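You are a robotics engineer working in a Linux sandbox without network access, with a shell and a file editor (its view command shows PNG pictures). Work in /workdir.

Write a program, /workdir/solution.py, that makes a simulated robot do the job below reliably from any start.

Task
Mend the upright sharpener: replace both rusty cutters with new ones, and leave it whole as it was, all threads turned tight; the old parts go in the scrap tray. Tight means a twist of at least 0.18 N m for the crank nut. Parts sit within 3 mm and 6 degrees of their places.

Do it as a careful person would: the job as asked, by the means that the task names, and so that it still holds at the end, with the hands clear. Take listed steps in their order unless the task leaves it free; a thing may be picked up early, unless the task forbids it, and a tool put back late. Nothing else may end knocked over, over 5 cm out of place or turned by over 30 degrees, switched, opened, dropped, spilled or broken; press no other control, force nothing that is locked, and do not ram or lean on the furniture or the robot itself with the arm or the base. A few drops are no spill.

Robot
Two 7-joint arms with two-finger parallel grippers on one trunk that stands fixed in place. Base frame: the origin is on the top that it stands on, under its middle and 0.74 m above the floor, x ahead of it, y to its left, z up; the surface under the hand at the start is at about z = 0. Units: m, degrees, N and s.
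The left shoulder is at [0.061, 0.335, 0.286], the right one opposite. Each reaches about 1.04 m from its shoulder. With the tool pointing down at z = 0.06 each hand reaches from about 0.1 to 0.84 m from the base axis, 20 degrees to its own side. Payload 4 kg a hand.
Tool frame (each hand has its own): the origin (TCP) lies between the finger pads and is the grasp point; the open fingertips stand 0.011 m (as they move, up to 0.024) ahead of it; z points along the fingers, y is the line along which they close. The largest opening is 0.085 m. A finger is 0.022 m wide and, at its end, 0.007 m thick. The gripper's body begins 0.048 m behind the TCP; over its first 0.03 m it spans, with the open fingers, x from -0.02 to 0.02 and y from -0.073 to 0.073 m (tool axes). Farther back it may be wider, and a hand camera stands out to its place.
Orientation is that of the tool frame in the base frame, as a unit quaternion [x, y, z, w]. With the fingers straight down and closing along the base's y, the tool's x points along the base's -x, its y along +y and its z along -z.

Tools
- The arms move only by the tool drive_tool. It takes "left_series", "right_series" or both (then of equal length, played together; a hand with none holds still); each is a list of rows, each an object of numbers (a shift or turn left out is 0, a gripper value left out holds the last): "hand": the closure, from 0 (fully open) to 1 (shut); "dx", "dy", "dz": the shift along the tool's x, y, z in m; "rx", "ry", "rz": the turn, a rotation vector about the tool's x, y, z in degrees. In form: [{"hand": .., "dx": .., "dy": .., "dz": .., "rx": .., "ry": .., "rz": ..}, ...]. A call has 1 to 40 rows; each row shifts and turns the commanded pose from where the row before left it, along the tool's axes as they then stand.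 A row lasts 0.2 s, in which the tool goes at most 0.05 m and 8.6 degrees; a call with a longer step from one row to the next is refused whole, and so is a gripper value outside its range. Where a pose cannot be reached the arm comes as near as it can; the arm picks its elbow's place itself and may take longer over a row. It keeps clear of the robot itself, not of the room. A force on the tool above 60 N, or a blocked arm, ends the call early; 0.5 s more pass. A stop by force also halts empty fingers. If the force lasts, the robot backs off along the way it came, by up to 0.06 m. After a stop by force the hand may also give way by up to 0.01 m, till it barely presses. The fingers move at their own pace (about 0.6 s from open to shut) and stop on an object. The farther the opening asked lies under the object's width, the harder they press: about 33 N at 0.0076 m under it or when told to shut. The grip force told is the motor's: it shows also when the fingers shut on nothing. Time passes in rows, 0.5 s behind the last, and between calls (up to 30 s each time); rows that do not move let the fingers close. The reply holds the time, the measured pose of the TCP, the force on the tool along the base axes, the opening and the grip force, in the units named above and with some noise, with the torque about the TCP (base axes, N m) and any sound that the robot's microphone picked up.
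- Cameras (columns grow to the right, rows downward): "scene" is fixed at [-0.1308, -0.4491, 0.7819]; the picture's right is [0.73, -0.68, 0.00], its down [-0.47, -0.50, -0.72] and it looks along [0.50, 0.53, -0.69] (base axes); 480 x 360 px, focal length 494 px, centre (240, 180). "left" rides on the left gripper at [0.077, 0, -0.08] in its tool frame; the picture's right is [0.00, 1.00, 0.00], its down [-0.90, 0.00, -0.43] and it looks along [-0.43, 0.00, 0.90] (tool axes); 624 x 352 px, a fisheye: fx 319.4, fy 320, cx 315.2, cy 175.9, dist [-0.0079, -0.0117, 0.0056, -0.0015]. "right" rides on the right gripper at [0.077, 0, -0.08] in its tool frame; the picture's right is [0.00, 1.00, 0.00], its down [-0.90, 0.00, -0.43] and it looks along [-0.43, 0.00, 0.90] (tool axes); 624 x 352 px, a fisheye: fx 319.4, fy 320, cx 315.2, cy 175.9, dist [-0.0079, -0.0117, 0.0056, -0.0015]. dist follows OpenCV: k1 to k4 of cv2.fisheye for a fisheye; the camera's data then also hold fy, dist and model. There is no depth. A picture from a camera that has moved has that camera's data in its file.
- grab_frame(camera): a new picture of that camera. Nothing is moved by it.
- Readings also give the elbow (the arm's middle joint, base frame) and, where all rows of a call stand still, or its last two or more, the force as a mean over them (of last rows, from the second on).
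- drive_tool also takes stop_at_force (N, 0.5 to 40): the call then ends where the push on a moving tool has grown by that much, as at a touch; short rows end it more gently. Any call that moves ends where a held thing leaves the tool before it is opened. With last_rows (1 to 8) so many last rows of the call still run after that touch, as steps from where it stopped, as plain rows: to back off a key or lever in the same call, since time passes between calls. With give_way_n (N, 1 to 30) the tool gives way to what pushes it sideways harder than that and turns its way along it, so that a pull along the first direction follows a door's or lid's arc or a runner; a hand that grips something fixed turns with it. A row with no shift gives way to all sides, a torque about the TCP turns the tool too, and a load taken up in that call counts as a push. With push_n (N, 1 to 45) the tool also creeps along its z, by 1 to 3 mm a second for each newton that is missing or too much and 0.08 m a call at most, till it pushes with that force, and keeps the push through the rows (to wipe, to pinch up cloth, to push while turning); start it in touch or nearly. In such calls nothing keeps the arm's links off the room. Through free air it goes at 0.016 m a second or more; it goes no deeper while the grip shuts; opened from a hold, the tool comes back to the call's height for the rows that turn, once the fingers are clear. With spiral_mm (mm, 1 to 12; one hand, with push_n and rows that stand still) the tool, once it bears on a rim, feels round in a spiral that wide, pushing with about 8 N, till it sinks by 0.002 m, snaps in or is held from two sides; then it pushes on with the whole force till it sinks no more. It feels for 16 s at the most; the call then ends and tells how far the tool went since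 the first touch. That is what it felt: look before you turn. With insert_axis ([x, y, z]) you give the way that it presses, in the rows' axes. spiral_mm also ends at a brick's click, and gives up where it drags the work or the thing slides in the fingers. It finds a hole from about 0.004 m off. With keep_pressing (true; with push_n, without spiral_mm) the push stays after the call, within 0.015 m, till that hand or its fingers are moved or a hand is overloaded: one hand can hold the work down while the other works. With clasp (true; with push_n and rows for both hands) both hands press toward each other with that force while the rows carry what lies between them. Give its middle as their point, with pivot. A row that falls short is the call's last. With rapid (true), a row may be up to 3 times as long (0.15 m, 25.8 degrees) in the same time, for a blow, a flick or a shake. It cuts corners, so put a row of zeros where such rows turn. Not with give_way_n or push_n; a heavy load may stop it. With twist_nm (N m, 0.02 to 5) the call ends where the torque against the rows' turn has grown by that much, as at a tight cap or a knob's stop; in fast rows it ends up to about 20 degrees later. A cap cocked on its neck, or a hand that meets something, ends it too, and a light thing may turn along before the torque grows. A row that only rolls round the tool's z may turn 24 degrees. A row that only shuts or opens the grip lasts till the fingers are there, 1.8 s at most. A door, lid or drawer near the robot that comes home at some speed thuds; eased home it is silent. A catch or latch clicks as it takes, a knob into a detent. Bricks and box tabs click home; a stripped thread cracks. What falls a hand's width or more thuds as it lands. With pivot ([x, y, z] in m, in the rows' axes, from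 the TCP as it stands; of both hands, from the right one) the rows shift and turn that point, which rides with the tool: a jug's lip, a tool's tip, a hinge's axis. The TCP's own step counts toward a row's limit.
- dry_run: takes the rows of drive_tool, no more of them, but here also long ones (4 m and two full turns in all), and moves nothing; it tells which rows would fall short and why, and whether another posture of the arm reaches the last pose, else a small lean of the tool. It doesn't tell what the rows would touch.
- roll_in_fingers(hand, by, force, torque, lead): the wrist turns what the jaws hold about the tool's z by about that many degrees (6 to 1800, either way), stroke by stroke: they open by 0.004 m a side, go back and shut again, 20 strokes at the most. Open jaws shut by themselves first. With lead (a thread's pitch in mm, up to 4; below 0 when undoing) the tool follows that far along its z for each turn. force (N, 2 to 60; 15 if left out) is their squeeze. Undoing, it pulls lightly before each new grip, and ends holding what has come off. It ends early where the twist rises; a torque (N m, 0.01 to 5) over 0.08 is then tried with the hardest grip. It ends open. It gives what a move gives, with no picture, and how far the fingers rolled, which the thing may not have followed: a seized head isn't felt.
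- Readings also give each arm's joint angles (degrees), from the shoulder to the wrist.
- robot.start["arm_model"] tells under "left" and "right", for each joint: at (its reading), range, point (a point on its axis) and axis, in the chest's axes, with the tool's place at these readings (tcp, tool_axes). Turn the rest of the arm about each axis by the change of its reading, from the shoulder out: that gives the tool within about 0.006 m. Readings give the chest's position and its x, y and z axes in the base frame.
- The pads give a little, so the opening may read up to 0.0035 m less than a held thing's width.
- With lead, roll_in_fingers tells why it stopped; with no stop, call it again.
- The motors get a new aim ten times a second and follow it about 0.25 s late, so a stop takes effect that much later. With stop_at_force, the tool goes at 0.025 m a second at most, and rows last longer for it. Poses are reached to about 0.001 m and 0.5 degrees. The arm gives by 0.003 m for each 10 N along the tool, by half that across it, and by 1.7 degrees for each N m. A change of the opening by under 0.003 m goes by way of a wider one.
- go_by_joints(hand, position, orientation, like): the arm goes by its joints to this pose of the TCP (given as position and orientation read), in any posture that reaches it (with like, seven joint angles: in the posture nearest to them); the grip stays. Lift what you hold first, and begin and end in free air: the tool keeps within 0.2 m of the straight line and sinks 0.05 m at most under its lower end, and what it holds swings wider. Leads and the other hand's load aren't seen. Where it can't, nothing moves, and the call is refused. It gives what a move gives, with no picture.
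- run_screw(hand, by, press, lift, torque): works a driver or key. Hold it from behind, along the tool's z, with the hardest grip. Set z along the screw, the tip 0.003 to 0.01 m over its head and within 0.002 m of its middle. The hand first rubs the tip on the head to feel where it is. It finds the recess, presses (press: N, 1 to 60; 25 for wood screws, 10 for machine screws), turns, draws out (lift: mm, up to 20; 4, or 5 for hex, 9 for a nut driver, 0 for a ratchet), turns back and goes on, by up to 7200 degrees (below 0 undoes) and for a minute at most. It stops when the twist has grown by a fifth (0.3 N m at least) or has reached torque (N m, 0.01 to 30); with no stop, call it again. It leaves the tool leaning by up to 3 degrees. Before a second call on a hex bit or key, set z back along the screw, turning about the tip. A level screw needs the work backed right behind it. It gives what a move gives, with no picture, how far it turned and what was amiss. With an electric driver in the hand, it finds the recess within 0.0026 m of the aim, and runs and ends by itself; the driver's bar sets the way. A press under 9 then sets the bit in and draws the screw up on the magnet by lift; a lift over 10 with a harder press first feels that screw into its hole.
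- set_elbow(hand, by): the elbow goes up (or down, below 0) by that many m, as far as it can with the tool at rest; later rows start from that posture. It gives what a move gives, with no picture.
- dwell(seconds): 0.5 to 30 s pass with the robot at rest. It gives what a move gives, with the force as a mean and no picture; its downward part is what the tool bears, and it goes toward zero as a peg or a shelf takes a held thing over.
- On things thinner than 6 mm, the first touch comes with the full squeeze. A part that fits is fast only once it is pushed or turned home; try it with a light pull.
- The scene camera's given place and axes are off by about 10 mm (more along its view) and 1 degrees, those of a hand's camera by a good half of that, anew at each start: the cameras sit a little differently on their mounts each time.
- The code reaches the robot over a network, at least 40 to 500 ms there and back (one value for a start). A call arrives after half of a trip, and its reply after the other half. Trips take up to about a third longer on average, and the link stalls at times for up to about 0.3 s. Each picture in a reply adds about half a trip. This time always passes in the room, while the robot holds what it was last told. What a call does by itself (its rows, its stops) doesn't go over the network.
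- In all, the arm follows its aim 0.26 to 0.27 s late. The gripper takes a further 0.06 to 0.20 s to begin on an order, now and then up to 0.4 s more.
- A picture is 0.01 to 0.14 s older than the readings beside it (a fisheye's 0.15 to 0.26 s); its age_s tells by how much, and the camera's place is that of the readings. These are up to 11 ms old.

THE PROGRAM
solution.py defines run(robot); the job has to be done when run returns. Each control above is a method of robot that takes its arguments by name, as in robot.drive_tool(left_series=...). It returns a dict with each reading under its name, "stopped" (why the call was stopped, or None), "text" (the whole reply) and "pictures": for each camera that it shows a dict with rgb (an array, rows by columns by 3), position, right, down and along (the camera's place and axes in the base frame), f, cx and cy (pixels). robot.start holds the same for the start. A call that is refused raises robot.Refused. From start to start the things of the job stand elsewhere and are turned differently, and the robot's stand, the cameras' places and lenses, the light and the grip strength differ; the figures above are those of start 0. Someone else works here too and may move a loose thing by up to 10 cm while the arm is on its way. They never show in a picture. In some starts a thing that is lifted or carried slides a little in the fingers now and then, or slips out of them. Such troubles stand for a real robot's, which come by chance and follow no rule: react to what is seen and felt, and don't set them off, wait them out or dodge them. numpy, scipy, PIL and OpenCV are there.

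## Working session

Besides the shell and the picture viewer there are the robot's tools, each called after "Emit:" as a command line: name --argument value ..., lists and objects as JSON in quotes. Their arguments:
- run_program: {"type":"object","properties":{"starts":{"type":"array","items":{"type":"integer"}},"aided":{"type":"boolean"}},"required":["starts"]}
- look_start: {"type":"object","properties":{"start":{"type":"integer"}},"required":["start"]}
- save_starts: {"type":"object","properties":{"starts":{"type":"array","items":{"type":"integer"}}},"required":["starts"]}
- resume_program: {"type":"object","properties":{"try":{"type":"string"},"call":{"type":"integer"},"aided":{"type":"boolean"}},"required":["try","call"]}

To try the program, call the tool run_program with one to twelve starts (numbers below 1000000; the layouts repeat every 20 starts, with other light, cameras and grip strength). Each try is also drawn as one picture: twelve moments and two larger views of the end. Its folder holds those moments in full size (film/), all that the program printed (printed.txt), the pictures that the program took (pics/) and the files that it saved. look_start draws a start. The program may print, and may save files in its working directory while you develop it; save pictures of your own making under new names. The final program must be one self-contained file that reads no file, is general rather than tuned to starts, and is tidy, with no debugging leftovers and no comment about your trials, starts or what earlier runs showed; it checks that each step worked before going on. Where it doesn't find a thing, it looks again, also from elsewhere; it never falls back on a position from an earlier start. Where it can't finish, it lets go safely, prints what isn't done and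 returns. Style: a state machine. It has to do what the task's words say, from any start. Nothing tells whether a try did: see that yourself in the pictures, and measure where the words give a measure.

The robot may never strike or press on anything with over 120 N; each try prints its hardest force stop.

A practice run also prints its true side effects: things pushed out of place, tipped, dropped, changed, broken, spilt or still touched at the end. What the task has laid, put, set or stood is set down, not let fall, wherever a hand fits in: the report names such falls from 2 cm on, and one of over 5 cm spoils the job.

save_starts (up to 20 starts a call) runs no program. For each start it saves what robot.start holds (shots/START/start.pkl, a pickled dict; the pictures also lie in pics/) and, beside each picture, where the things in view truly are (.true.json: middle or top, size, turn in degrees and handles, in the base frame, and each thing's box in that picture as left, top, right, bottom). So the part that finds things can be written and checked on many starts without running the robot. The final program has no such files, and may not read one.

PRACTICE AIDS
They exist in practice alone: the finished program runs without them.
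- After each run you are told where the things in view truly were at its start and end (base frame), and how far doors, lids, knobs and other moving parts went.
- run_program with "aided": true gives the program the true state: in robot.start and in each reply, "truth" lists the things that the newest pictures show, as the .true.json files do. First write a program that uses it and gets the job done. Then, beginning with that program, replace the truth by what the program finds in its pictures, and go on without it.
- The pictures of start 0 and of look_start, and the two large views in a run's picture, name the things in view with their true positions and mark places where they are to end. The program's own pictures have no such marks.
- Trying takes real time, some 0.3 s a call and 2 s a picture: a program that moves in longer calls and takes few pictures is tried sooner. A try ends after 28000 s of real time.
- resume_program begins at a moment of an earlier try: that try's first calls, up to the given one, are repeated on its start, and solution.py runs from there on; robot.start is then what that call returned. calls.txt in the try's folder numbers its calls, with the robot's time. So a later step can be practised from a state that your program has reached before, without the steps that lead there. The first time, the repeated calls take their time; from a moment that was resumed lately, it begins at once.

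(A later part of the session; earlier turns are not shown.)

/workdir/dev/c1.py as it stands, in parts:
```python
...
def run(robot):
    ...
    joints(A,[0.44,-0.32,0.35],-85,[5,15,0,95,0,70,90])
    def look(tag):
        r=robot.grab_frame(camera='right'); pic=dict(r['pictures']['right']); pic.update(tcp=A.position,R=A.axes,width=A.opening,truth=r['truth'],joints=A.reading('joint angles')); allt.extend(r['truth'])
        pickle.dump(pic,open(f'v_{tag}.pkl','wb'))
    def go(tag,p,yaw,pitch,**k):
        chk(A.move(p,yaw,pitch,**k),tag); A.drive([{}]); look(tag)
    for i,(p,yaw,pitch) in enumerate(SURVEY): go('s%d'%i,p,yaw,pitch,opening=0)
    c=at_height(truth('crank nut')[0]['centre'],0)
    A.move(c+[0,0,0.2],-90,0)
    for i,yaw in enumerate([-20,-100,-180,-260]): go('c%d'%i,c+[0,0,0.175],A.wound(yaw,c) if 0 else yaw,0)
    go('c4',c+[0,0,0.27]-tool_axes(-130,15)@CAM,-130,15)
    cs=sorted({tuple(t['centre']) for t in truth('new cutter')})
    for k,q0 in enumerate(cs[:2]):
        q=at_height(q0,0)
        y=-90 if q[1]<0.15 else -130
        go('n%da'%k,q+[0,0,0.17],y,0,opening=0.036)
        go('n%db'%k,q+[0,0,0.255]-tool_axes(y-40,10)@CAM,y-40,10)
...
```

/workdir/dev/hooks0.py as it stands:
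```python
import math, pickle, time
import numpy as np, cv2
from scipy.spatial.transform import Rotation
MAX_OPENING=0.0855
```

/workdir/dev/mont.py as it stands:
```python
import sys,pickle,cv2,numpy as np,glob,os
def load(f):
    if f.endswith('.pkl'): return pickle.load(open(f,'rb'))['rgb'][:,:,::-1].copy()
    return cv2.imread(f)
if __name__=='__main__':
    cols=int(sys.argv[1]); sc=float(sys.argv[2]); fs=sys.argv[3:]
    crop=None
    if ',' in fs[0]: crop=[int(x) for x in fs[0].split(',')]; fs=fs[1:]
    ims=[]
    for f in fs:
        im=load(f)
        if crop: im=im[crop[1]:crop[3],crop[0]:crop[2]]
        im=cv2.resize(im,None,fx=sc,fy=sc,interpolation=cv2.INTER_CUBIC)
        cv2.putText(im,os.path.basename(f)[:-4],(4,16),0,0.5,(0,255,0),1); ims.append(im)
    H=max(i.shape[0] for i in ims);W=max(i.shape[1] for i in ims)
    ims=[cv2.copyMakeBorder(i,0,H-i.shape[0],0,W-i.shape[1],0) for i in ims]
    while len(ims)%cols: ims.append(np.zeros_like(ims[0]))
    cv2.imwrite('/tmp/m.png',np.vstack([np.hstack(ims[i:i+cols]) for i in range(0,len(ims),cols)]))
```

Emit:
run_program --starts '[1,9,6]' --aided true

```text
start 1: the program ran to its end; ended at 73 s after 60 calls; force stops 0; side effects: none; picture: runs/014_start1/film.png
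truly, at the start (base frame, m): new cutter middle [0.352, -0.139, 0.021], turned 73.0 degrees; new cutter middle [0.345, 0.172, 0.009], turned 86.0 degrees; bell housing middle [0.33, -0.02, 0.068], turned -90.0 degrees; crank middle [0.33, -0.047, 0.118], turned -90.0 degrees; crank nut middle [0.33, -0.02, 0.123], turned -90.0 degrees; scrap tray top [0.27, -0.265, 0.004], turned -90.0 degrees; leaflet middle [0.555, -0.055, 0.133], turned -95.0 degrees; scrap tray middle [0.27, -0.265, 0.015], turned -90.0 degrees; cutter board middle [0.393, 0.173, 0.012], turned -80.0 degrees; eraser plug middle [0.347, 0.323, 0.019], turned -90.0 degrees; eraser plug middle [0.389, 0.323, 0.019], turned -90.0 degrees; eraser plug middle [0.305, 0.323, 0.019], turned -90.0 degrees; eraser plug middle [0.263, 0.323, 0.019], turned -90.0 degrees; eraser plug middle [0.221, 0.323, 0.019], turned -90.0 degrees; tip board middle [0.305, 0.345, 0.006], turned -90.0 degrees; ferrule middle [0.347, 0.367, 0.017], turned -90.0 degrees
truly, at the end (base frame, m): new cutter middle [0.352, -0.139, 0.021], turned 73.0 degrees; new cutter middle [0.345, 0.172, 0.009], turned 86.0 degrees; bell housing middle [0.33, -0.02, 0.068], turned -90.0 degrees; crank middle [0.33, -0.047, 0.118], turned -90.0 degrees; crank nut middle [0.33, -0.02, 0.123], turned -90.0 degrees; scrap tray top [0.27, -0.265, 0.004], turned -90.0 degrees; scrap tray middle [0.27, -0.265, 0.015], turned -90.0 degrees; leaflet middle [0.555, -0.055, 0.133], turned -95.0 degrees; leaflet middle [0.589, 0.57, 0.133], turned -90.0 degrees; jumbo pencil middle [0.389, 0.79, 0.077], turned -40.0 degrees; jumbo pencil middle [0.347, 0.79, 0.077], turned -90.0 degrees; jumbo pencil middle [0.305, 0.79, 0.077], turned 10.0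 degrees; jumbo pencil middle [0.263, 0.79, 0.077], turned -15.0 degrees; jumbo pencil middle [0.221, 0.79, 0.077], turned -65.0 degrees; ferrule middle [0.389, 0.367, 0.017], turned -90.0 degrees; ferrule middle [0.347, 0.367, 0.017], turned -90.0 degrees

start 9: the program ran to its end; ended at 87 s after 56 calls; force stops 0; side effects: none; picture: runs/014_start9/film.png
truly, at the start (base frame, m): new cutter middle [0.18, -0.097, 0.021], turned 76.0 degrees; new cutter middle [0.173, 0.006, 0.009], turned 3.0 degrees; bell housing middle [0.28, -0.07, 0.068], turned -90.0 degrees; crank middle [0.28, -0.097, 0.118], turned -90.0 degrees; crank nut middle [0.28, -0.07, 0.123], turned -90.0 degrees; scrap tray top [0.22, -0.315, 0.004], turned -90.0 degrees; leaflet middle [0.475, -0.164, 0.133], turned -84.0 degrees; eraser plug middle [0.339, 0.273, 0.019], turned -90.0 degrees; scrap tray middle [0.22, -0.315, 0.015], turned -90.0 degrees
truly, at the end (base frame, m): new cutter middle [0.18, -0.097, 0.021], turned 76.0 degrees; new cutter middle [0.173, 0.006, 0.009], turned 3.0 degrees; bell housing middle [0.28, -0.07, 0.068], turned -90.0 degrees; crank middle [0.28, -0.097, 0.118], turned -90.0 degrees; crank nut middle [0.28, -0.07, 0.123], turned -90.0 degrees; scrap tray top [0.22, -0.315, 0.004], turned -90.0 degrees; scrap tray middle [0.22, -0.315, 0.015], turned -90.0 degrees; cutter board middle [0.147, 0.08, 0.012], turned -84.0 degrees; leaflet middle [0.539, 0.52, 0.133], turned -90.0 degrees; leaflet middle [0.475, -0.164, 0.133], turned -84.0 degrees; ferrule middle [0.339, 0.317, 0.017], turned -90.0 degrees; ferrule middle [0.297, 0.317, 0.017], turned -90.0 degrees; eraser plug middle [0.171, 0.273, 0.019], turned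 -90.0 degrees; eraser plug middle [0.213, 0.273, 0.019], turned -90.0 degrees; ferrule middle [0.255, 0.317, 0.017], turned -90.0 degrees

start 6: the program ran to its end; ended at 87 s after 64 calls; force stops 0; side effects: none; picture: runs/014_start6/film.png
truly, at the start (base frame, m): new cutter middle [0.251, 0.194, 0.021], turned 47.0 degrees; new cutter middle [0.175, 0.082, 0.021], turned 33.0 degrees; bell housing middle [0.28, -0.02, 0.068], turned -90.0 degrees; crank middle [0.28, -0.047, 0.118], turned -90.0 degrees; crank nut middle [0.28, -0.02, 0.123], turned -90.0 degrees; scrap tray top [0.22, -0.265, 0.004], turned -90.0 degrees; leaflet middle [0.556, -0.082, 0.133], turned -89.0 degrees; cutter board middle [0.217, 0.174, 0.012], turned -59.0 degrees; scrap tray middle [0.22, -0.265, 0.015], turned -90.0 degrees; eraser plug middle [0.339, 0.323, 0.019], turned -90.0 degrees; eraser plug middle [0.297, 0.323, 0.019], turned -90.0 degrees; eraser plug middle [0.255, 0.323, 0.019], turned -90.0 degrees; eraser plug middle [0.213, 0.323, 0.019], turned -90.0 degrees; ferrule middle [0.339, 0.367, 0.017], turned -90.0 degrees; ferrule middle [0.297, 0.367, 0.017], turned -90.0 degrees; tip board middle [0.255, 0.345, 0.006], turned -90.0 degrees
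truly, at the end (base frame, m): new cutter middle [0.251, 0.194, 0.021], turned 47.0 degrees; new cutter middle [0.175, 0.082, 0.021], turned 33.0 degrees; bell housing middle [0.28, -0.02, 0.068], turned -90.0 degrees; crank middle [0.28, -0.047, 0.118], turned -90.0 degrees; crank nut middle [0.28, -0.02, 0.123], turned -90.0 degrees; scrap tray top [0.22, -0.265, 0.004], turned -90.0 degrees; cutter board middle [0.217, 0.174, 0.012], turned -59.0 degrees; eraser plug middle [0.255, 0.323, 0.019], turned -90.0 degrees; eraser plug middle [0.213, 0.323, 0.019], turned -90.0 degrees; eraser plug middle [0.297, 0.323, 0.019], turned -90.0 degrees; eraser plug middle [0.171, 0.323, 0.019], turned -90.0 degrees; eraser plug middle [0.339, 0.323, 0.019], turned -90.0 degrees; tip board middle [0.255, 0.345, 0.006], turned -90.0 degrees; ferrule middle [0.255, 0.367, 0.017], turned -90.0 degrees; ferrule middle [0.213, 0.367, 0.017], turned -90.0 degrees; ferrule middle [0.297, 0.367, 0.017], turned -90.0 degrees
```

```bash
cd /workdir && python3 dev/mont.py 4 0.78 runs/014_start9/v_s*.pkl runs/014_start9/v_c*.pkl runs/014_start9/v_n*.pkl; python3 - <<'E'
import pickle,glob
for f in sorted(glob.glob('/workdir/runs/014_start9/v_*.pkl')):
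    p=pickle.load(open(f,'rb')); print(f[-8:],p['tcp'],p['joints'],p['age_s'])
E
```

```text
v_c0.pkl [ 0.2791 -0.0701  0.1742] [15.9, 20.2, -43.2, 115.9, 17.9, 50.7, 91.0] 0.207
v_c1.pkl [ 0.2799 -0.0701  0.1739] [29.6, 16.5, -24.5, 116.5, 8.8, 48.7, 21.2] 0.201
v_c2.pkl [ 0.28   -0.0697  0.1742] [43.1, 15.0, -8.0, 116.9, 3.0, 48.4, -52.6] 0.205
v_c3.pkl [ 0.2795 -0.07    0.1737] [55.5, 14.4, 7.1, 117.6, -2.4, 48.0, -126.8] 0.199
v_c4.pkl [ 0.2451 -0.1116  0.1722] [41.1, 0.0, -8.2, 138.5, -0.3, 26.6, 1.1] 0.214
_n0a.pkl [0.1722 0.005  0.1684] [55.8, 18.0, -19.5, 115.0, 8.1, 48.3, 10.3] 0.21
_n0b.pkl [ 0.133  -0.0414  0.1627] [78.5, 6.0, -2.3, 132.8, 9.6, 32.9, -38.4] 0.195
_n1a.pkl [ 0.1796 -0.0959  0.1701] [43.3, 6.9, -21.2, 129.1, 3.6, 44.5, 23.1] 0.227
_n1b.pkl [ 0.141  -0.1441  0.1631] [15.6, -10.7, -46.1, 145.0, -10.0, 33.1, -3.6] 0.221
v_s0.pkl [ 0.4207 -0.3787  0.2803] [-10.6, 9.5, -3.1, 101.2, 0.4, 69.1, 138.0] 0.205
v_s1.pkl [ 0.4205 -0.2992  0.2801] [8.6, 9.2, 4.5, 101.6, -0.7, 69.3, 6.3] 0.198
v_s2.pkl [ 0.3803 -0.08    0.2583] [33.7, 16.2, -5.7, 96.8, 2.0, 66.9, -39.7] 0.204
v_s3.pkl [0.3591 0.161  0.2603] [55.3, 39.1, -7.3, 59.1, 5.0, 82.0, -61.4] 0.201
v_s4.pkl [0.2686 0.1896 0.2594] [59.8, 37.6, -16.7, 63.3, 10.4, 80.3, -35.1] 0.196
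v_s5.pkl [0.2792 0.1201 0.2489] [30.3, 45.1, -55.4, 69.9, 21.3, 84.8, 100.2] 0.198
v_s6.pkl [ 0.318  -0.0695  0.2501] [-3.9, 30.9, -61.4, 95.6, 13.8, 75.6, 110.3] 0.214
v_s7.pkl [ 0.3397 -0.28    0.2401] [-52.5, 17.6, -56.4, 111.6, -3.6, 67.7, 117.8] 0.219
```

View /tmp/m.png

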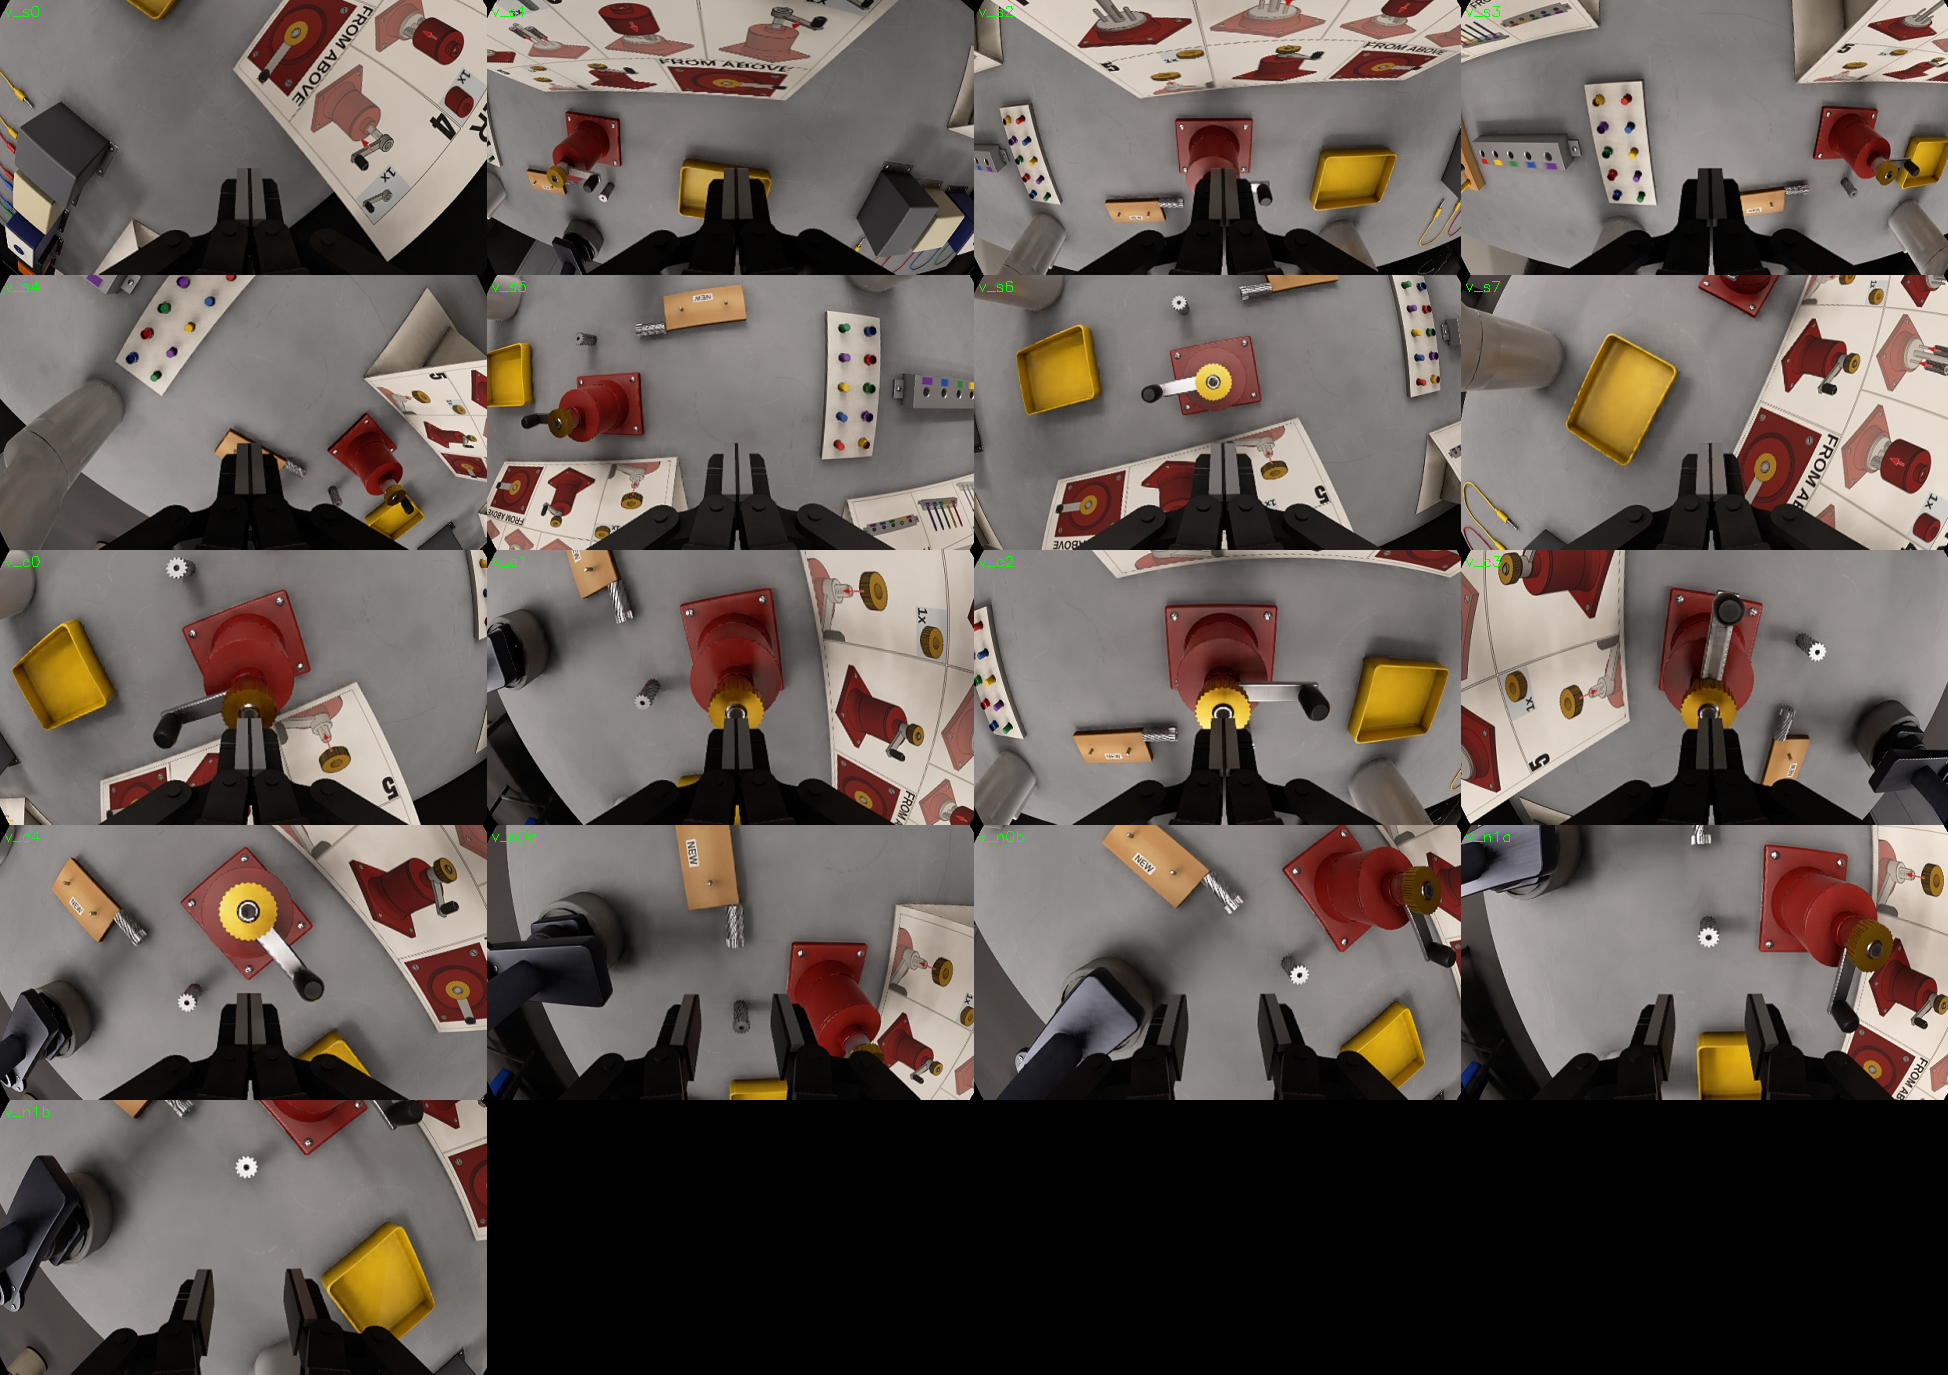

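```bash
cd /workdir && sed -i 's/A.move(c+\[0,0,0.2\],-90,0)/A.move(c+[0,0,0.2],-90,0,opening=0.046)/' dev/c1.py && cat dev/hooks0.py dev/p1_arm.py dev/c1.py > solution.py
```

```text
(no output)
```

Emit:
run_program --starts '[0,8,10,11,12,14,15,17,19]' --aided true

```text
start 0: the program ran to its end; ended at 87 s after 54 calls; force stops 0; side effects: none; picture: runs/015_start0/film.png
truly, at the start (base frame, m): new cutter middle [0.25, 0.054, 0.021], turned -86.0 degrees; new cutter middle [0.227, -0.038, 0.021], turned 19.0 degrees; bell housing middle [0.33, -0.02, 0.068], turned -90.0 degrees; crank middle [0.33, -0.047, 0.118], turned -90.0 degrees; crank nut middle [0.33, -0.02, 0.123], turned -90.0 degrees; scrap tray top [0.304, -0.144, 0.004], turned -10.0 degrees; scrap tray middle [0.304, -0.144, 0.015], turned -10.0 degrees; cutter board middle [0.27, 0.15, 0.012], turned -90.0 degrees; leaflet middle [0.591, 0.002, 0.133], turned -92.0 degrees; eraser plug middle [0.347, 0.323, 0.019], turned -90.0 degrees; eraser plug middle [0.389, 0.323, 0.019], turned -90.0 degrees; eraser plug middle [0.305, 0.323, 0.019], turned -90.0 degrees; eraser plug middle [0.263, 0.323, 0.019], turned -90.0 degrees; eraser plug middle [0.221, 0.323, 0.019], turned -90.0 degrees; ferrule middle [0.347, 0.367, 0.017], turned -90.0 degrees; tip board middle [0.305, 0.345, 0.006], turned -90.0 degrees
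truly, at the end (base frame, m): new cutter middle [0.25, 0.054, 0.021], turned -86.0 degrees; new cutter middle [0.227, -0.038, 0.021], turned 19.0 degrees; bell housing middle [0.33, -0.02, 0.068], turned -90.0 degrees; crank middle [0.33, -0.047, 0.118], turned -90.0 degrees; crank nut middle [0.33, -0.02, 0.123], turned -90.0 degrees; scrap tray top [0.304, -0.144, 0.004], turned -10.0 degrees; cutter board middle [0.27, 0.15, 0.012], turned -90.0 degrees; scrap tray middle [0.304, -0.144, 0.015], turned -10.0 degrees; leaflet middle [0.589, 0.57, 0.133], turned -90.0 degrees; jumbo pencil middle [0.389, 0.79, 0.077], turned -40.0 degrees; eraser plug middle [0.221, 0.323, 0.019], turned -90.0 degrees; jumbo pencil middle [0.347, 0.79, 0.077], turned -90.0 degrees; eraser plug middle [0.263, 0.323, 0.019], turned -90.0 degrees; jumbo pencil middle [0.305, 0.79, 0.077], turned 10.0 degrees; eraser plug middle [0.305, 0.323, 0.019], turned -90.0 degrees; jumbo pencil middle [0.263, 0.79, 0.077], turned -15.0 degrees

start 8: the program ran to its end; ended at 97 s after 60 calls; force stops 0; side effects: none; picture: runs/015_start8/film.png
truly, at the start (base frame, m): new cutter middle [0.318, 0.096, 0.021], turned -136.0 degrees; new cutter middle [0.34, -0.273, 0.021], turned 105.0 degrees; bell housing middle [0.33, -0.17, 0.068], turned -90.0 degrees; crank middle [0.33, -0.197, 0.118], turned -90.0 degrees; crank nut middle [0.33, -0.17, 0.123], turned -90.0 degrees; scrap tray top [0.27, -0.415, 0.004], turned -90.0 degrees; leaflet middle [0.512, -0.299, 0.133], turned -92.0 degrees; eraser plug middle [0.389, 0.173, 0.019], turned -90.0 degrees; eraser plug middle [0.347, 0.173, 0.019], turned -90.0 degrees; cutter board middle [0.27, 0.0,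 0.012], turned -90.0 degrees; ferrule middle [0.389, 0.217, 0.017], turned -90.0 degrees; scrap tray middle [0.27, -0.415, 0.015], turned -90.0 degrees; eraser plug middle [0.305, 0.173, 0.019], turned -90.0 degrees; ferrule middle [0.347, 0.217, 0.017], turned -90.0 degrees
truly, at the end (base frame, m): new cutter middle [0.318, 0.096, 0.021], turned -136.0 degrees; new cutter middle [0.34, -0.273, 0.021], turned 105.0 degrees; bell housing middle [0.33, -0.17, 0.068], turned -90.0 degrees; crank middle [0.33, -0.197, 0.118], turned -90.0 degrees; crank nut middle [0.33, -0.17, 0.123], turned -90.0 degrees; scrap tray top [0.27, -0.415, 0.004], turned -90.0 degrees; scrap tray middle [0.27, -0.415, 0.015], turned -90.0 degrees; leaflet middle [0.512, -0.299, 0.133], turned -92.0 degrees; jumbo pencil middle [0.389, 0.64, 0.077], turned -40.0 degrees; jumbo pencil block middle [0.305, 0.64, 0.016], turned -90.0 degrees; cutter board middle [0.27, 0.0, 0.012], turned -90.0 degrees; leaflet middle [0.589, 0.42, 0.133], turned -90.0 degrees
s2 fell short [33.2, 15.9, -5.8, 97.4, 1.9, 66.7, -39.6]
s3 fell short [54.9, 39.6, -7.5, 57.4, 4.5, 83.3, -61.4]
s6 fell short [-4.3, 31.7, -61.3, 95.6, 14.3, 75.3, 110.9]
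s7 fell short [-53.1, 17.1, -56.6, 111.3, -3.9, 68.3, 118.0]

start 10: the program ran to its end; ended at 74 s after 54 calls; force stops 0; side effects: none; picture: runs/015_start10/film.png
truly, at the start (base frame, m): new cutter middle [0.384, 0.143, 0.021], turned -11.0 degrees; new cutter middle [0.422, 0.026, 0.021], turned -13.0 degrees; bell housing middle [0.33, 0.08, 0.068], turned -90.0 degrees; crank middle [0.33, 0.053, 0.118], turned -90.0 degrees; crank nut middle [0.33, 0.08, 0.123], turned -90.0 degrees; scrap tray top [0.27, -0.165, 0.004], turned -90.0 degrees; cutter board middle [0.27, 0.25, 0.012], turned -90.0 degrees; eraser plug middle [0.389, 0.423, 0.019], turned -90.0 degrees; eraser plug middle [0.347, 0.423, 0.019], turned -90.0 degrees; eraser plug middle [0.305, 0.423, 0.019], turned -90.0 degrees; eraser plug middle [0.263, 0.423, 0.019], turned -90.0 degrees; ferrule middle [0.389, 0.467, 0.017], turned -90.0 degrees; ferrule middle [0.347, 0.467, 0.017], turned -90.0 degrees; tip board middle [0.305, 0.445, 0.006], turned -90.0 degrees; ferrule middle [0.305, 0.467, 0.017], turned -90.0 degrees; eraser plug middle [0.221, 0.423, 0.019], turned -90.0 degrees
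truly, at the end (base frame, m): new cutter middle [0.384, 0.143, 0.021], turned -11.0 degrees; new cutter middle [0.422, 0.026, 0.021], turned -13.0 degrees; bell housing middle [0.33, 0.08, 0.068], turned -90.0 degrees; crank middle [0.33, 0.053, 0.118], turned -90.0 degrees; crank nut middle [0.33, 0.08, 0.123], turned -90.0 degrees; scrap tray top [0.27, -0.165, 0.004], turned -90.0 degrees; leaflet middle [0.588, -0.021, 0.133], turned -91.0 degrees; scrap tray middle [0.27, -0.165, 0.015], turned -90.0 degrees; cutter board middle [0.27, 0.25, 0.012], turned -90.0 degrees; leaflet middle [0.589, 0.67, 0.133], turned -90.0 degrees; ferrule middle [0.389, 0.467, 0.017], turned -90.0 degrees; ferrule middle [0.347, 0.467, 0.017], turned -90.0 degrees; ferrule middle [0.305, 0.467, 0.017], turned -90.0 degrees; eraser plug middle [0.389, 0.423, 0.019], turned -90.0 degrees; eraser plug middle [0.347, 0.423, 0.019], turned -90.0 degrees; ferrule middle [0.263, 0.467, 0.017], turned -90.0 degrees

start 11: the program ran to its end; ended at 76 s after 65 calls; force stops 0; side effects: none; picture: runs/015_start11/film.png
truly, at the start (base frame, m): new cutter middle [0.27, 0.119, 0.021], turned -34.0 degrees; new cutter middle [0.346, 0.085, 0.021], turned -71.0 degrees; bell housing middle [0.28, -0.07, 0.068], turned -90.0 degrees; crank middle [0.28, -0.097, 0.118], turned -90.0 degrees; crank nut middle [0.28, -0.07, 0.123], turned -90.0 degrees; scrap tray top [0.22, -0.315, 0.004], turned -90.0 degrees; leaflet middle [0.511, 0.029, 0.133], turned -84.0 degrees; scrap tray middle [0.22, -0.315, 0.015], turned -90.0 degrees; eraser plug middle [0.339, 0.273, 0.019], turned -90.0 degrees
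truly, at the end (base frame, m): new cutter middle [0.27, 0.119, 0.021], turned -34.0 degrees; new cutter middle [0.346, 0.085, 0.021], turned -71.0 degrees; bell housing middle [0.28, -0.07, 0.068], turned -90.0 degrees; crank middle [0.28, -0.097, 0.118], turned -90.0 degrees; crank nut middle [0.28, -0.07, 0.123], turned -90.0 degrees; scrap tray top [0.22, -0.315, 0.004], turned -90.0 degrees; leaflet middle [0.511, 0.029, 0.133], turned -84.0 degrees; cutter board middle [0.22, 0.1, 0.012], turned -90.0 degrees; eraser plug middle [0.339, 0.273, 0.019], turned -90.0 degrees; eraser plug middle [0.297, 0.273, 0.019], turned -90.0 degrees; eraser plug middle [0.255, 0.273, 0.019], turned -90.0 degrees; eraser plug middle [0.213, 0.273, 0.019], turned -90.0 degrees; ferrule middle [0.339, 0.317, 0.017], turned -90.0 degrees; tip board middle [0.255, 0.295, 0.006], turned -90.0 degrees; ferrule middle [0.297, 0.317, 0.017], turned -90.0 degrees; ferrule middle [0.255, 0.317, 0.017], turned -90.0 degrees

start 12: the program ran to its end; ended at 66 s after 54 calls; force stops 0; side effects: none; picture: runs/015_start12/film.png
truly, at the start (base frame, m): new cutter middle [0.325, 0.099, 0.021], turned 21.0 degrees; new cutter middle [0.332, 0.145, 0.021], turned -29.0 degrees; bell housing middle [0.33, 0.03, 0.068], turned -90.0 degrees; crank middle [0.33, 0.003, 0.118], turned -90.0 degrees; crank nut middle [0.33, 0.03, 0.123], turned -90.0 degrees; scrap tray top [0.27, -0.215, 0.004], turned -90.0 degrees; leaflet middle [0.498, 0.06, 0.133], turned -92.0 degrees; scrap tray middle [0.27, -0.215, 0.015], turned -90.0 degrees; cutter board middle [0.27, 0.2, 0.012], turned -90.0 degrees
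truly, at the end (base frame, m): new cutter middle [0.325, 0.099, 0.021], turned 21.0 degrees; new cutter middle [0.332, 0.145, 0.021], turned -29.0 degrees; bell housing middle [0.33, 0.03, 0.068], turned -90.0 degrees; crank middle [0.33, 0.003, 0.118], turned -90.0 degrees; crank nut middle [0.33, 0.03, 0.123], turned -90.0 degrees; scrap tray top [0.27, -0.215, 0.004], turned -90.0 degrees; cutter board middle [0.27, 0.2, 0.012], turned -90.0 degrees; leaflet middle [0.498, 0.06, 0.133], turned -92.0 degrees; eraser plug middle [0.305, 0.373, 0.019], turned -90.0 degrees; eraser plug middle [0.263, 0.373, 0.019], turned -90.0 degrees; eraser plug middle [0.347, 0.373, 0.019], turned -90.0 degrees; eraser plug middle [0.221, 0.373, 0.019], turned -90.0 degrees; eraser plug middle [0.389, 0.373, 0.019], turned -90.0 degrees; leaflet middle [0.589, 0.62, 0.133], turned -90.0 degrees; tip board middle [0.305, 0.395, 0.006], turned -90.0 degrees; scrap tray middle [0.27, -0.215, 0.015], turned -90.0 degrees

start 14: the program ran to its end; ended at 75 s after 60 calls; force stops 0; side effects: none; picture: runs/015_start14/film.png
truly, at the start (base frame, m): new cutter middle [0.296, 0.061, 0.009], turned -175.0 degrees; new cutter middle [0.356, 0.18, 0.021], turned -165.0 degrees; bell housing middle [0.33, -0.02, 0.068], turned -90.0 degrees; crank middle [0.33, -0.047, 0.118], turned -90.0 degrees; crank nut middle [0.33, -0.02, 0.123], turned -90.0 degrees; scrap tray top [0.27, -0.265, 0.004], turned -90.0 degrees; scrap tray middle [0.27, -0.265, 0.015], turned -90.0 degrees; leaflet middle [0.566, 0.018, 0.133], turned -73.0 degrees; cutter board middle [0.27, 0.15, 0.012], turned -90.0 degrees
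truly, at the end (base frame, m): new cutter middle [0.296, 0.061, 0.009], turned -175.0 degrees; new cutter middle [0.356, 0.18, 0.021], turned -165.0 degrees; bell housing middle [0.33, -0.02, 0.068], turned -90.0 degrees; crank middle [0.33, -0.047, 0.118], turned -90.0 degrees; crank nut middle [0.33, -0.02, 0.123], turned -90.0 degrees; scrap tray top [0.27, -0.265, 0.004], turned -90.0 degrees; cutter board middle [0.27, 0.15, 0.012], turned -90.0 degrees; eraser plug middle [0.347, 0.323, 0.019], turned -90.0 degrees; eraser plug middle [0.389, 0.323, 0.019], turned -90.0 degrees; eraser plug middle [0.305, 0.323, 0.019], turned -90.0 degrees; eraser plug middle [0.263, 0.323, 0.019], turned -90.0 degrees; tip board middle [0.305, 0.345, 0.006], turned -90.0 degrees; ferrule middle [0.347, 0.367, 0.017], turned -90.0 degrees; ferrule middle [0.389, 0.367, 0.017], turned -90.0 degrees; ferrule middle [0.305, 0.367, 0.017], turned -90.0 degrees; eraser plug middle [0.221, 0.323, 0.019], turned -90.0 degrees

start 15: the program ran to its end; ended at 88 s after 66 calls; force stops 0; side effects: none; picture: runs/015_start15/film.png
truly, at the start (base frame, m): new cutter middle [0.257, 0.182, 0.033], turned 21.0 degrees; new cutter middle [0.331, 0.19, 0.021], turned -121.0 degrees; bell housing middle [0.33, -0.02, 0.068], turned -90.0 degrees; crank middle [0.33, -0.047, 0.118], turned -90.0 degrees; crank nut middle [0.33, -0.02, 0.123], turned -90.0 degrees; scrap tray top [0.27, -0.265, 0.004], turned -90.0 degrees; leaflet middle [0.598, -0.037, 0.133], turned -82.0 degrees; eraser plug middle [0.389, 0.323, 0.019], turned -90.0 degrees; ferrule middle [0.389, 0.367, 0.017], turned -90.0 degrees; eraser plug middle [0.347, 0.323, 0.019], turned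 -90.0 degrees; ferrule middle [0.347, 0.367, 0.017], turned -90.0 degrees; eraser plug middle [0.305, 0.323, 0.019], turned -90.0 degrees; ferrule middle [0.305, 0.367, 0.017], turned -90.0 degrees; tip board middle [0.305, 0.345, 0.006], turned -90.0 degrees; scrap tray middle [0.27, -0.265, 0.015], turned -90.0 degrees; eraser plug middle [0.263, 0.323, 0.019], turned -90.0 degrees
truly, at the end (base frame, m): new cutter middle [0.257, 0.182, 0.033], turned 21.0 degrees; new cutter middle [0.331, 0.19, 0.021], turned -121.0 degrees; bell housing middle [0.33, -0.02, 0.068], turned -90.0 degrees; crank middle [0.33, -0.047, 0.118], turned -90.0 degrees; crank nut middle [0.33, -0.02, 0.123], turned -90.0 degrees; scrap tray top [0.27, -0.265, 0.004], turned -90.0 degrees; cutter board middle [0.239, 0.188, 0.012], turned -116.0 degrees; eraser plug middle [0.347, 0.323, 0.019], turned -90.0 degrees; eraser plug middle [0.305, 0.323, 0.019], turned -90.0 degrees; eraser plug middle [0.389, 0.323, 0.019], turned -90.0 degrees; eraser plug middle [0.263, 0.323, 0.019], turned -90.0 degrees; tip board middle [0.305, 0.345, 0.006], turned -90.0 degrees; eraser plug middle [0.221, 0.323, 0.019], turned -90.0 degrees; ferrule middle [0.347, 0.367, 0.017], turned -90.0 degrees; ferrule middle [0.305, 0.367, 0.017], turned -90.0 degrees; ferrule middle [0.389, 0.367, 0.017], turned -90.0 degrees

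start 17: the program ran to its end; ended at 99 s after 65 calls; force stops 0; side effects: none; picture: runs/015_start17/film.png
truly, at the start (base frame, m): new cutter middle [0.266, 0.025, 0.009], turned -74.0 degrees; new cutter middle [0.341, 0.03, 0.021], turned 120.0 degrees; bell housing middle [0.33, -0.17, 0.068], turned -90.0 degrees; crank middle [0.33, -0.197, 0.118], turned -90.0 degrees; crank nut middle [0.33, -0.17, 0.123], turned -90.0 degrees; scrap tray top [0.218, -0.184, 0.004], turned -95.0 degrees; leaflet middle [0.551, -0.298, 0.133], turned -98.0 degrees; eraser plug middle [0.389, 0.173, 0.019], turned -90.0 degrees; eraser plug middle [0.347, 0.173, 0.019], turned -90.0 degrees; ferrule middle [0.389, 0.217, 0.017], turned -90.0 degrees; eraser plug middle [0.305, 0.173, 0.019], turned -90.0 degrees; ferrule middle [0.347, 0.217, 0.017], turned -90.0 degrees; cutter board middle [0.223, 0.004, 0.012], turned -79.0 degrees
truly, at the end (base frame, m): new cutter middle [0.266, 0.025, 0.009], turned -74.0 degrees; new cutter middle [0.341, 0.03, 0.021], turned 120.0 degrees; bell housing middle [0.33, -0.17, 0.068], turned -90.0 degrees; crank middle [0.33, -0.197, 0.118], turned -90.0 degrees; crank nut middle [0.33, -0.17, 0.123], turned -90.0 degrees; scrap tray top [0.218, -0.184, 0.004], turned -95.0 degrees; cutter board middle [0.223, 0.004, 0.012], turned -79.0 degrees; eraser plug middle [0.347, 0.173, 0.019], turned -90.0 degrees; eraser plug middle [0.305, 0.173, 0.019], turned -90.0 degrees; eraser plug middle [0.389, 0.173, 0.019], turned -90.0 degrees; eraser plug middle [0.263, 0.173, 0.019], turned -90.0 degrees; tip board middle [0.305, 0.195, 0.006], turned -90.0 degrees; eraser plug middle [0.221, 0.173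, 0.019], turned -90.0 degrees; ferrule middle [0.347, 0.217, 0.017], turned -90.0 degrees; ferrule middle [0.305, 0.217, 0.017], turned -90.0 degrees; ferrule middle [0.389, 0.217, 0.017], turned -90.0 degrees

start 19: the program ran to its end; ended at 70 s after 60 calls; force stops 0; side effects: none; picture: runs/015_start19/film.png
truly, at the start (base frame, m): new cutter middle [0.175, 0.223, 0.021], turned 38.0 degrees; new cutter middle [0.411, 0.134, 0.021], turned 54.0 degrees; bell housing middle [0.33, 0.03, 0.068], turned -90.0 degrees; crank middle [0.33, 0.003, 0.118], turned -90.0 degrees; crank nut middle [0.33, 0.03, 0.123], turned -90.0 degrees; scrap tray top [0.27, -0.215, 0.004], turned -90.0 degrees; eraser plug middle [0.389, 0.373, 0.019], turned -90.0 degrees; cutter board middle [0.27, 0.2, 0.012], turned -90.0 degrees; eraser plug middle [0.347, 0.373, 0.019], turned -90.0 degrees; leaflet middle [0.594, -0.027, 0.133], turned -84.0 degrees; eraser plug middle [0.305, 0.373, 0.019], turned -90.0 degrees; ferrule middle [0.389, 0.417, 0.017], turned -90.0 degrees; ferrule middle [0.347, 0.417, 0.017], turned -90.0 degrees; eraser plug middle [0.263, 0.373, 0.019], turned -90.0 degrees; tip board middle [0.305, 0.395, 0.006], turned -90.0 degrees; ferrule middle [0.305, 0.417, 0.017], turned -90.0 degrees
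truly, at the end (base frame, m): new cutter middle [0.175, 0.223, 0.021], turned 38.0 degrees; new cutter middle [0.411, 0.134, 0.021], turned 54.0 degrees; bell housing middle [0.33, 0.03, 0.068], turned -90.0 degrees; crank middle [0.33, 0.003, 0.118], turned -90.0 degrees; crank nut middle [0.33, 0.03, 0.123], turned -90.0 degrees; scrap tray top [0.27, -0.215, 0.004], turned -90.0 degrees; cutter board middle [0.27, 0.2, 0.012], turned -90.0 degrees; leaflet middle [0.594, -0.027, 0.133], turned -84.0 degrees; eraser plug middle [0.389, 0.373, 0.019], turned -90.0 degrees; eraser plug middle [0.347, 0.373, 0.019], turned -90.0 degrees; leaflet middle [0.589, 0.62, 0.133], turned -90.0 degrees; eraser plug middle [0.305, 0.373, 0.019], turned -90.0 degrees; eraser plug middle [0.263, 0.373, 0.019], turned -90.0 degrees; tip board middle [0.305, 0.395, 0.006], turned -90.0 degrees; scrap tray middle [0.27, -0.215, 0.015], turned -90.0 degrees; eraser plug middle [0.221, 0.373, 0.019], turned -90.0 degrees
```

```bash
cd /workdir && python3 - <<'E'
import pickle,glob
for f in sorted(glob.glob('/workdir/runs/015_start8/v_s*.pkl')):
    p=pickle.load(open(f,'rb')); print(f[-8:],p['tcp'],p['joints'],p['age_s'])
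E
head -c 1500 runs/015_start8/calls.txt
python3 dev/mont.py 3 1.0 runs/015_start{0,8,10,11,12,14,15,17,19}/v_s5.pkl runs/014_start{1,6}/v_s5.pkl runs/015_start8/v_s6.pkl
```

```text
v_s0.pkl [ 0.4192 -0.3802  0.2786] [-11.1, 9.7, -3.4, 101.3, 0.5, 69.2, 137.6] 0.228
v_s1.pkl [ 0.421  -0.2994  0.2787] [8.4, 9.4, 4.3, 101.6, -0.7, 69.2, 6.1] 0.228
v_s2.pkl [ 0.3786 -0.0834  0.2575] [33.2, 15.9, -5.8, 97.4, 1.9, 66.7, -39.6] 0.228
v_s3.pkl [0.3607 0.1635 0.2649] [54.9, 39.5, -7.5, 57.6, 4.4, 83.1, -61.4] 0.225
v_s4.pkl [0.2714 0.19   0.2579] [59.7, 38.2, -16.7, 62.5, 10.4, 80.9, -34.4] 0.238
v_s5.pkl [0.2798 0.1197 0.2483] [30.0, 45.2, -55.6, 70.0, 21.3, 84.6, 100.3] 0.222
v_s6.pkl [ 0.3235 -0.0712  0.2458] [-3.9, 31.9, -61.1, 95.3, 14.5, 75.6, 110.8] 0.238
v_s7.pkl [ 0.3397 -0.2818  0.2439] [-53.0, 17.2, -56.6, 111.2, -3.6, 68.4, 117.9] 0.241
1 0.9 s drive_tool
2 5.0 s go_by_joints
3 18.3 s go_by_joints
4 20.2 s drive_tool
5 21.2 s drive_tool
6 21.5 s grab_frame
7 25.5 s drive_tool
8 26.5 s drive_tool
9 26.7 s grab_frame
10 28.8 s drive_tool
11 29.8 s drive_tool
12 30.1 s grab_frame
13 32.4 s drive_tool
14 33.4 s drive_tool
15 33.7 s grab_frame
16 35.6 s drive_tool
17 36.6 s drive_tool
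18 37.0 s grab_frame
19 41.3 s drive_tool
20 42.3 s drive_tool
21 42.6 s grab_frame
22 44.5 s drive_tool
23 45.5 s drive_tool
24 45.8 s grab_frame
25 48.1 s drive_tool
26 49.0 s drive_tool
27 49.3 s grab_frame
28 51.6 s drive_tool
29 54.1 s drive_tool
30 55.1 s drive_tool
31 55.4 s grab_frame
32 58.3 s drive_tool
33 59.3 s drive_tool
34 59.6 s grab_frame
35 62.5 s drive_tool
36 63.5 s drive_tool
37 63.8 s grab_frame
38 66.7 s drive_tool
39 67.7 s drive_tool
40 67.9 s grab_frame
41 72.5 s drive_tool
42 73.4 s drive_tool
43 73.7 s grab_frame
44 77.0 s drive_tool
45 78.8 s drive_tool
46 79.1 s grab_frame
47 81.1 s drive_tool
48 82.1 s drive_tool
49 82.4 s grab_frame
50 84.3 s drive_tool
51 85.5 s drive_tool
52 86.5 s drive_tool
53 86.8 s grab_frame
54 88.2 s drive_tool
55 91.5 s drive_tool
56 93.3 s drive_tool
57 93.6 s grab_frame
58 95.5 s drive_tool
59 96.5 s drive_tool
60 96.7 s grab_frame
```

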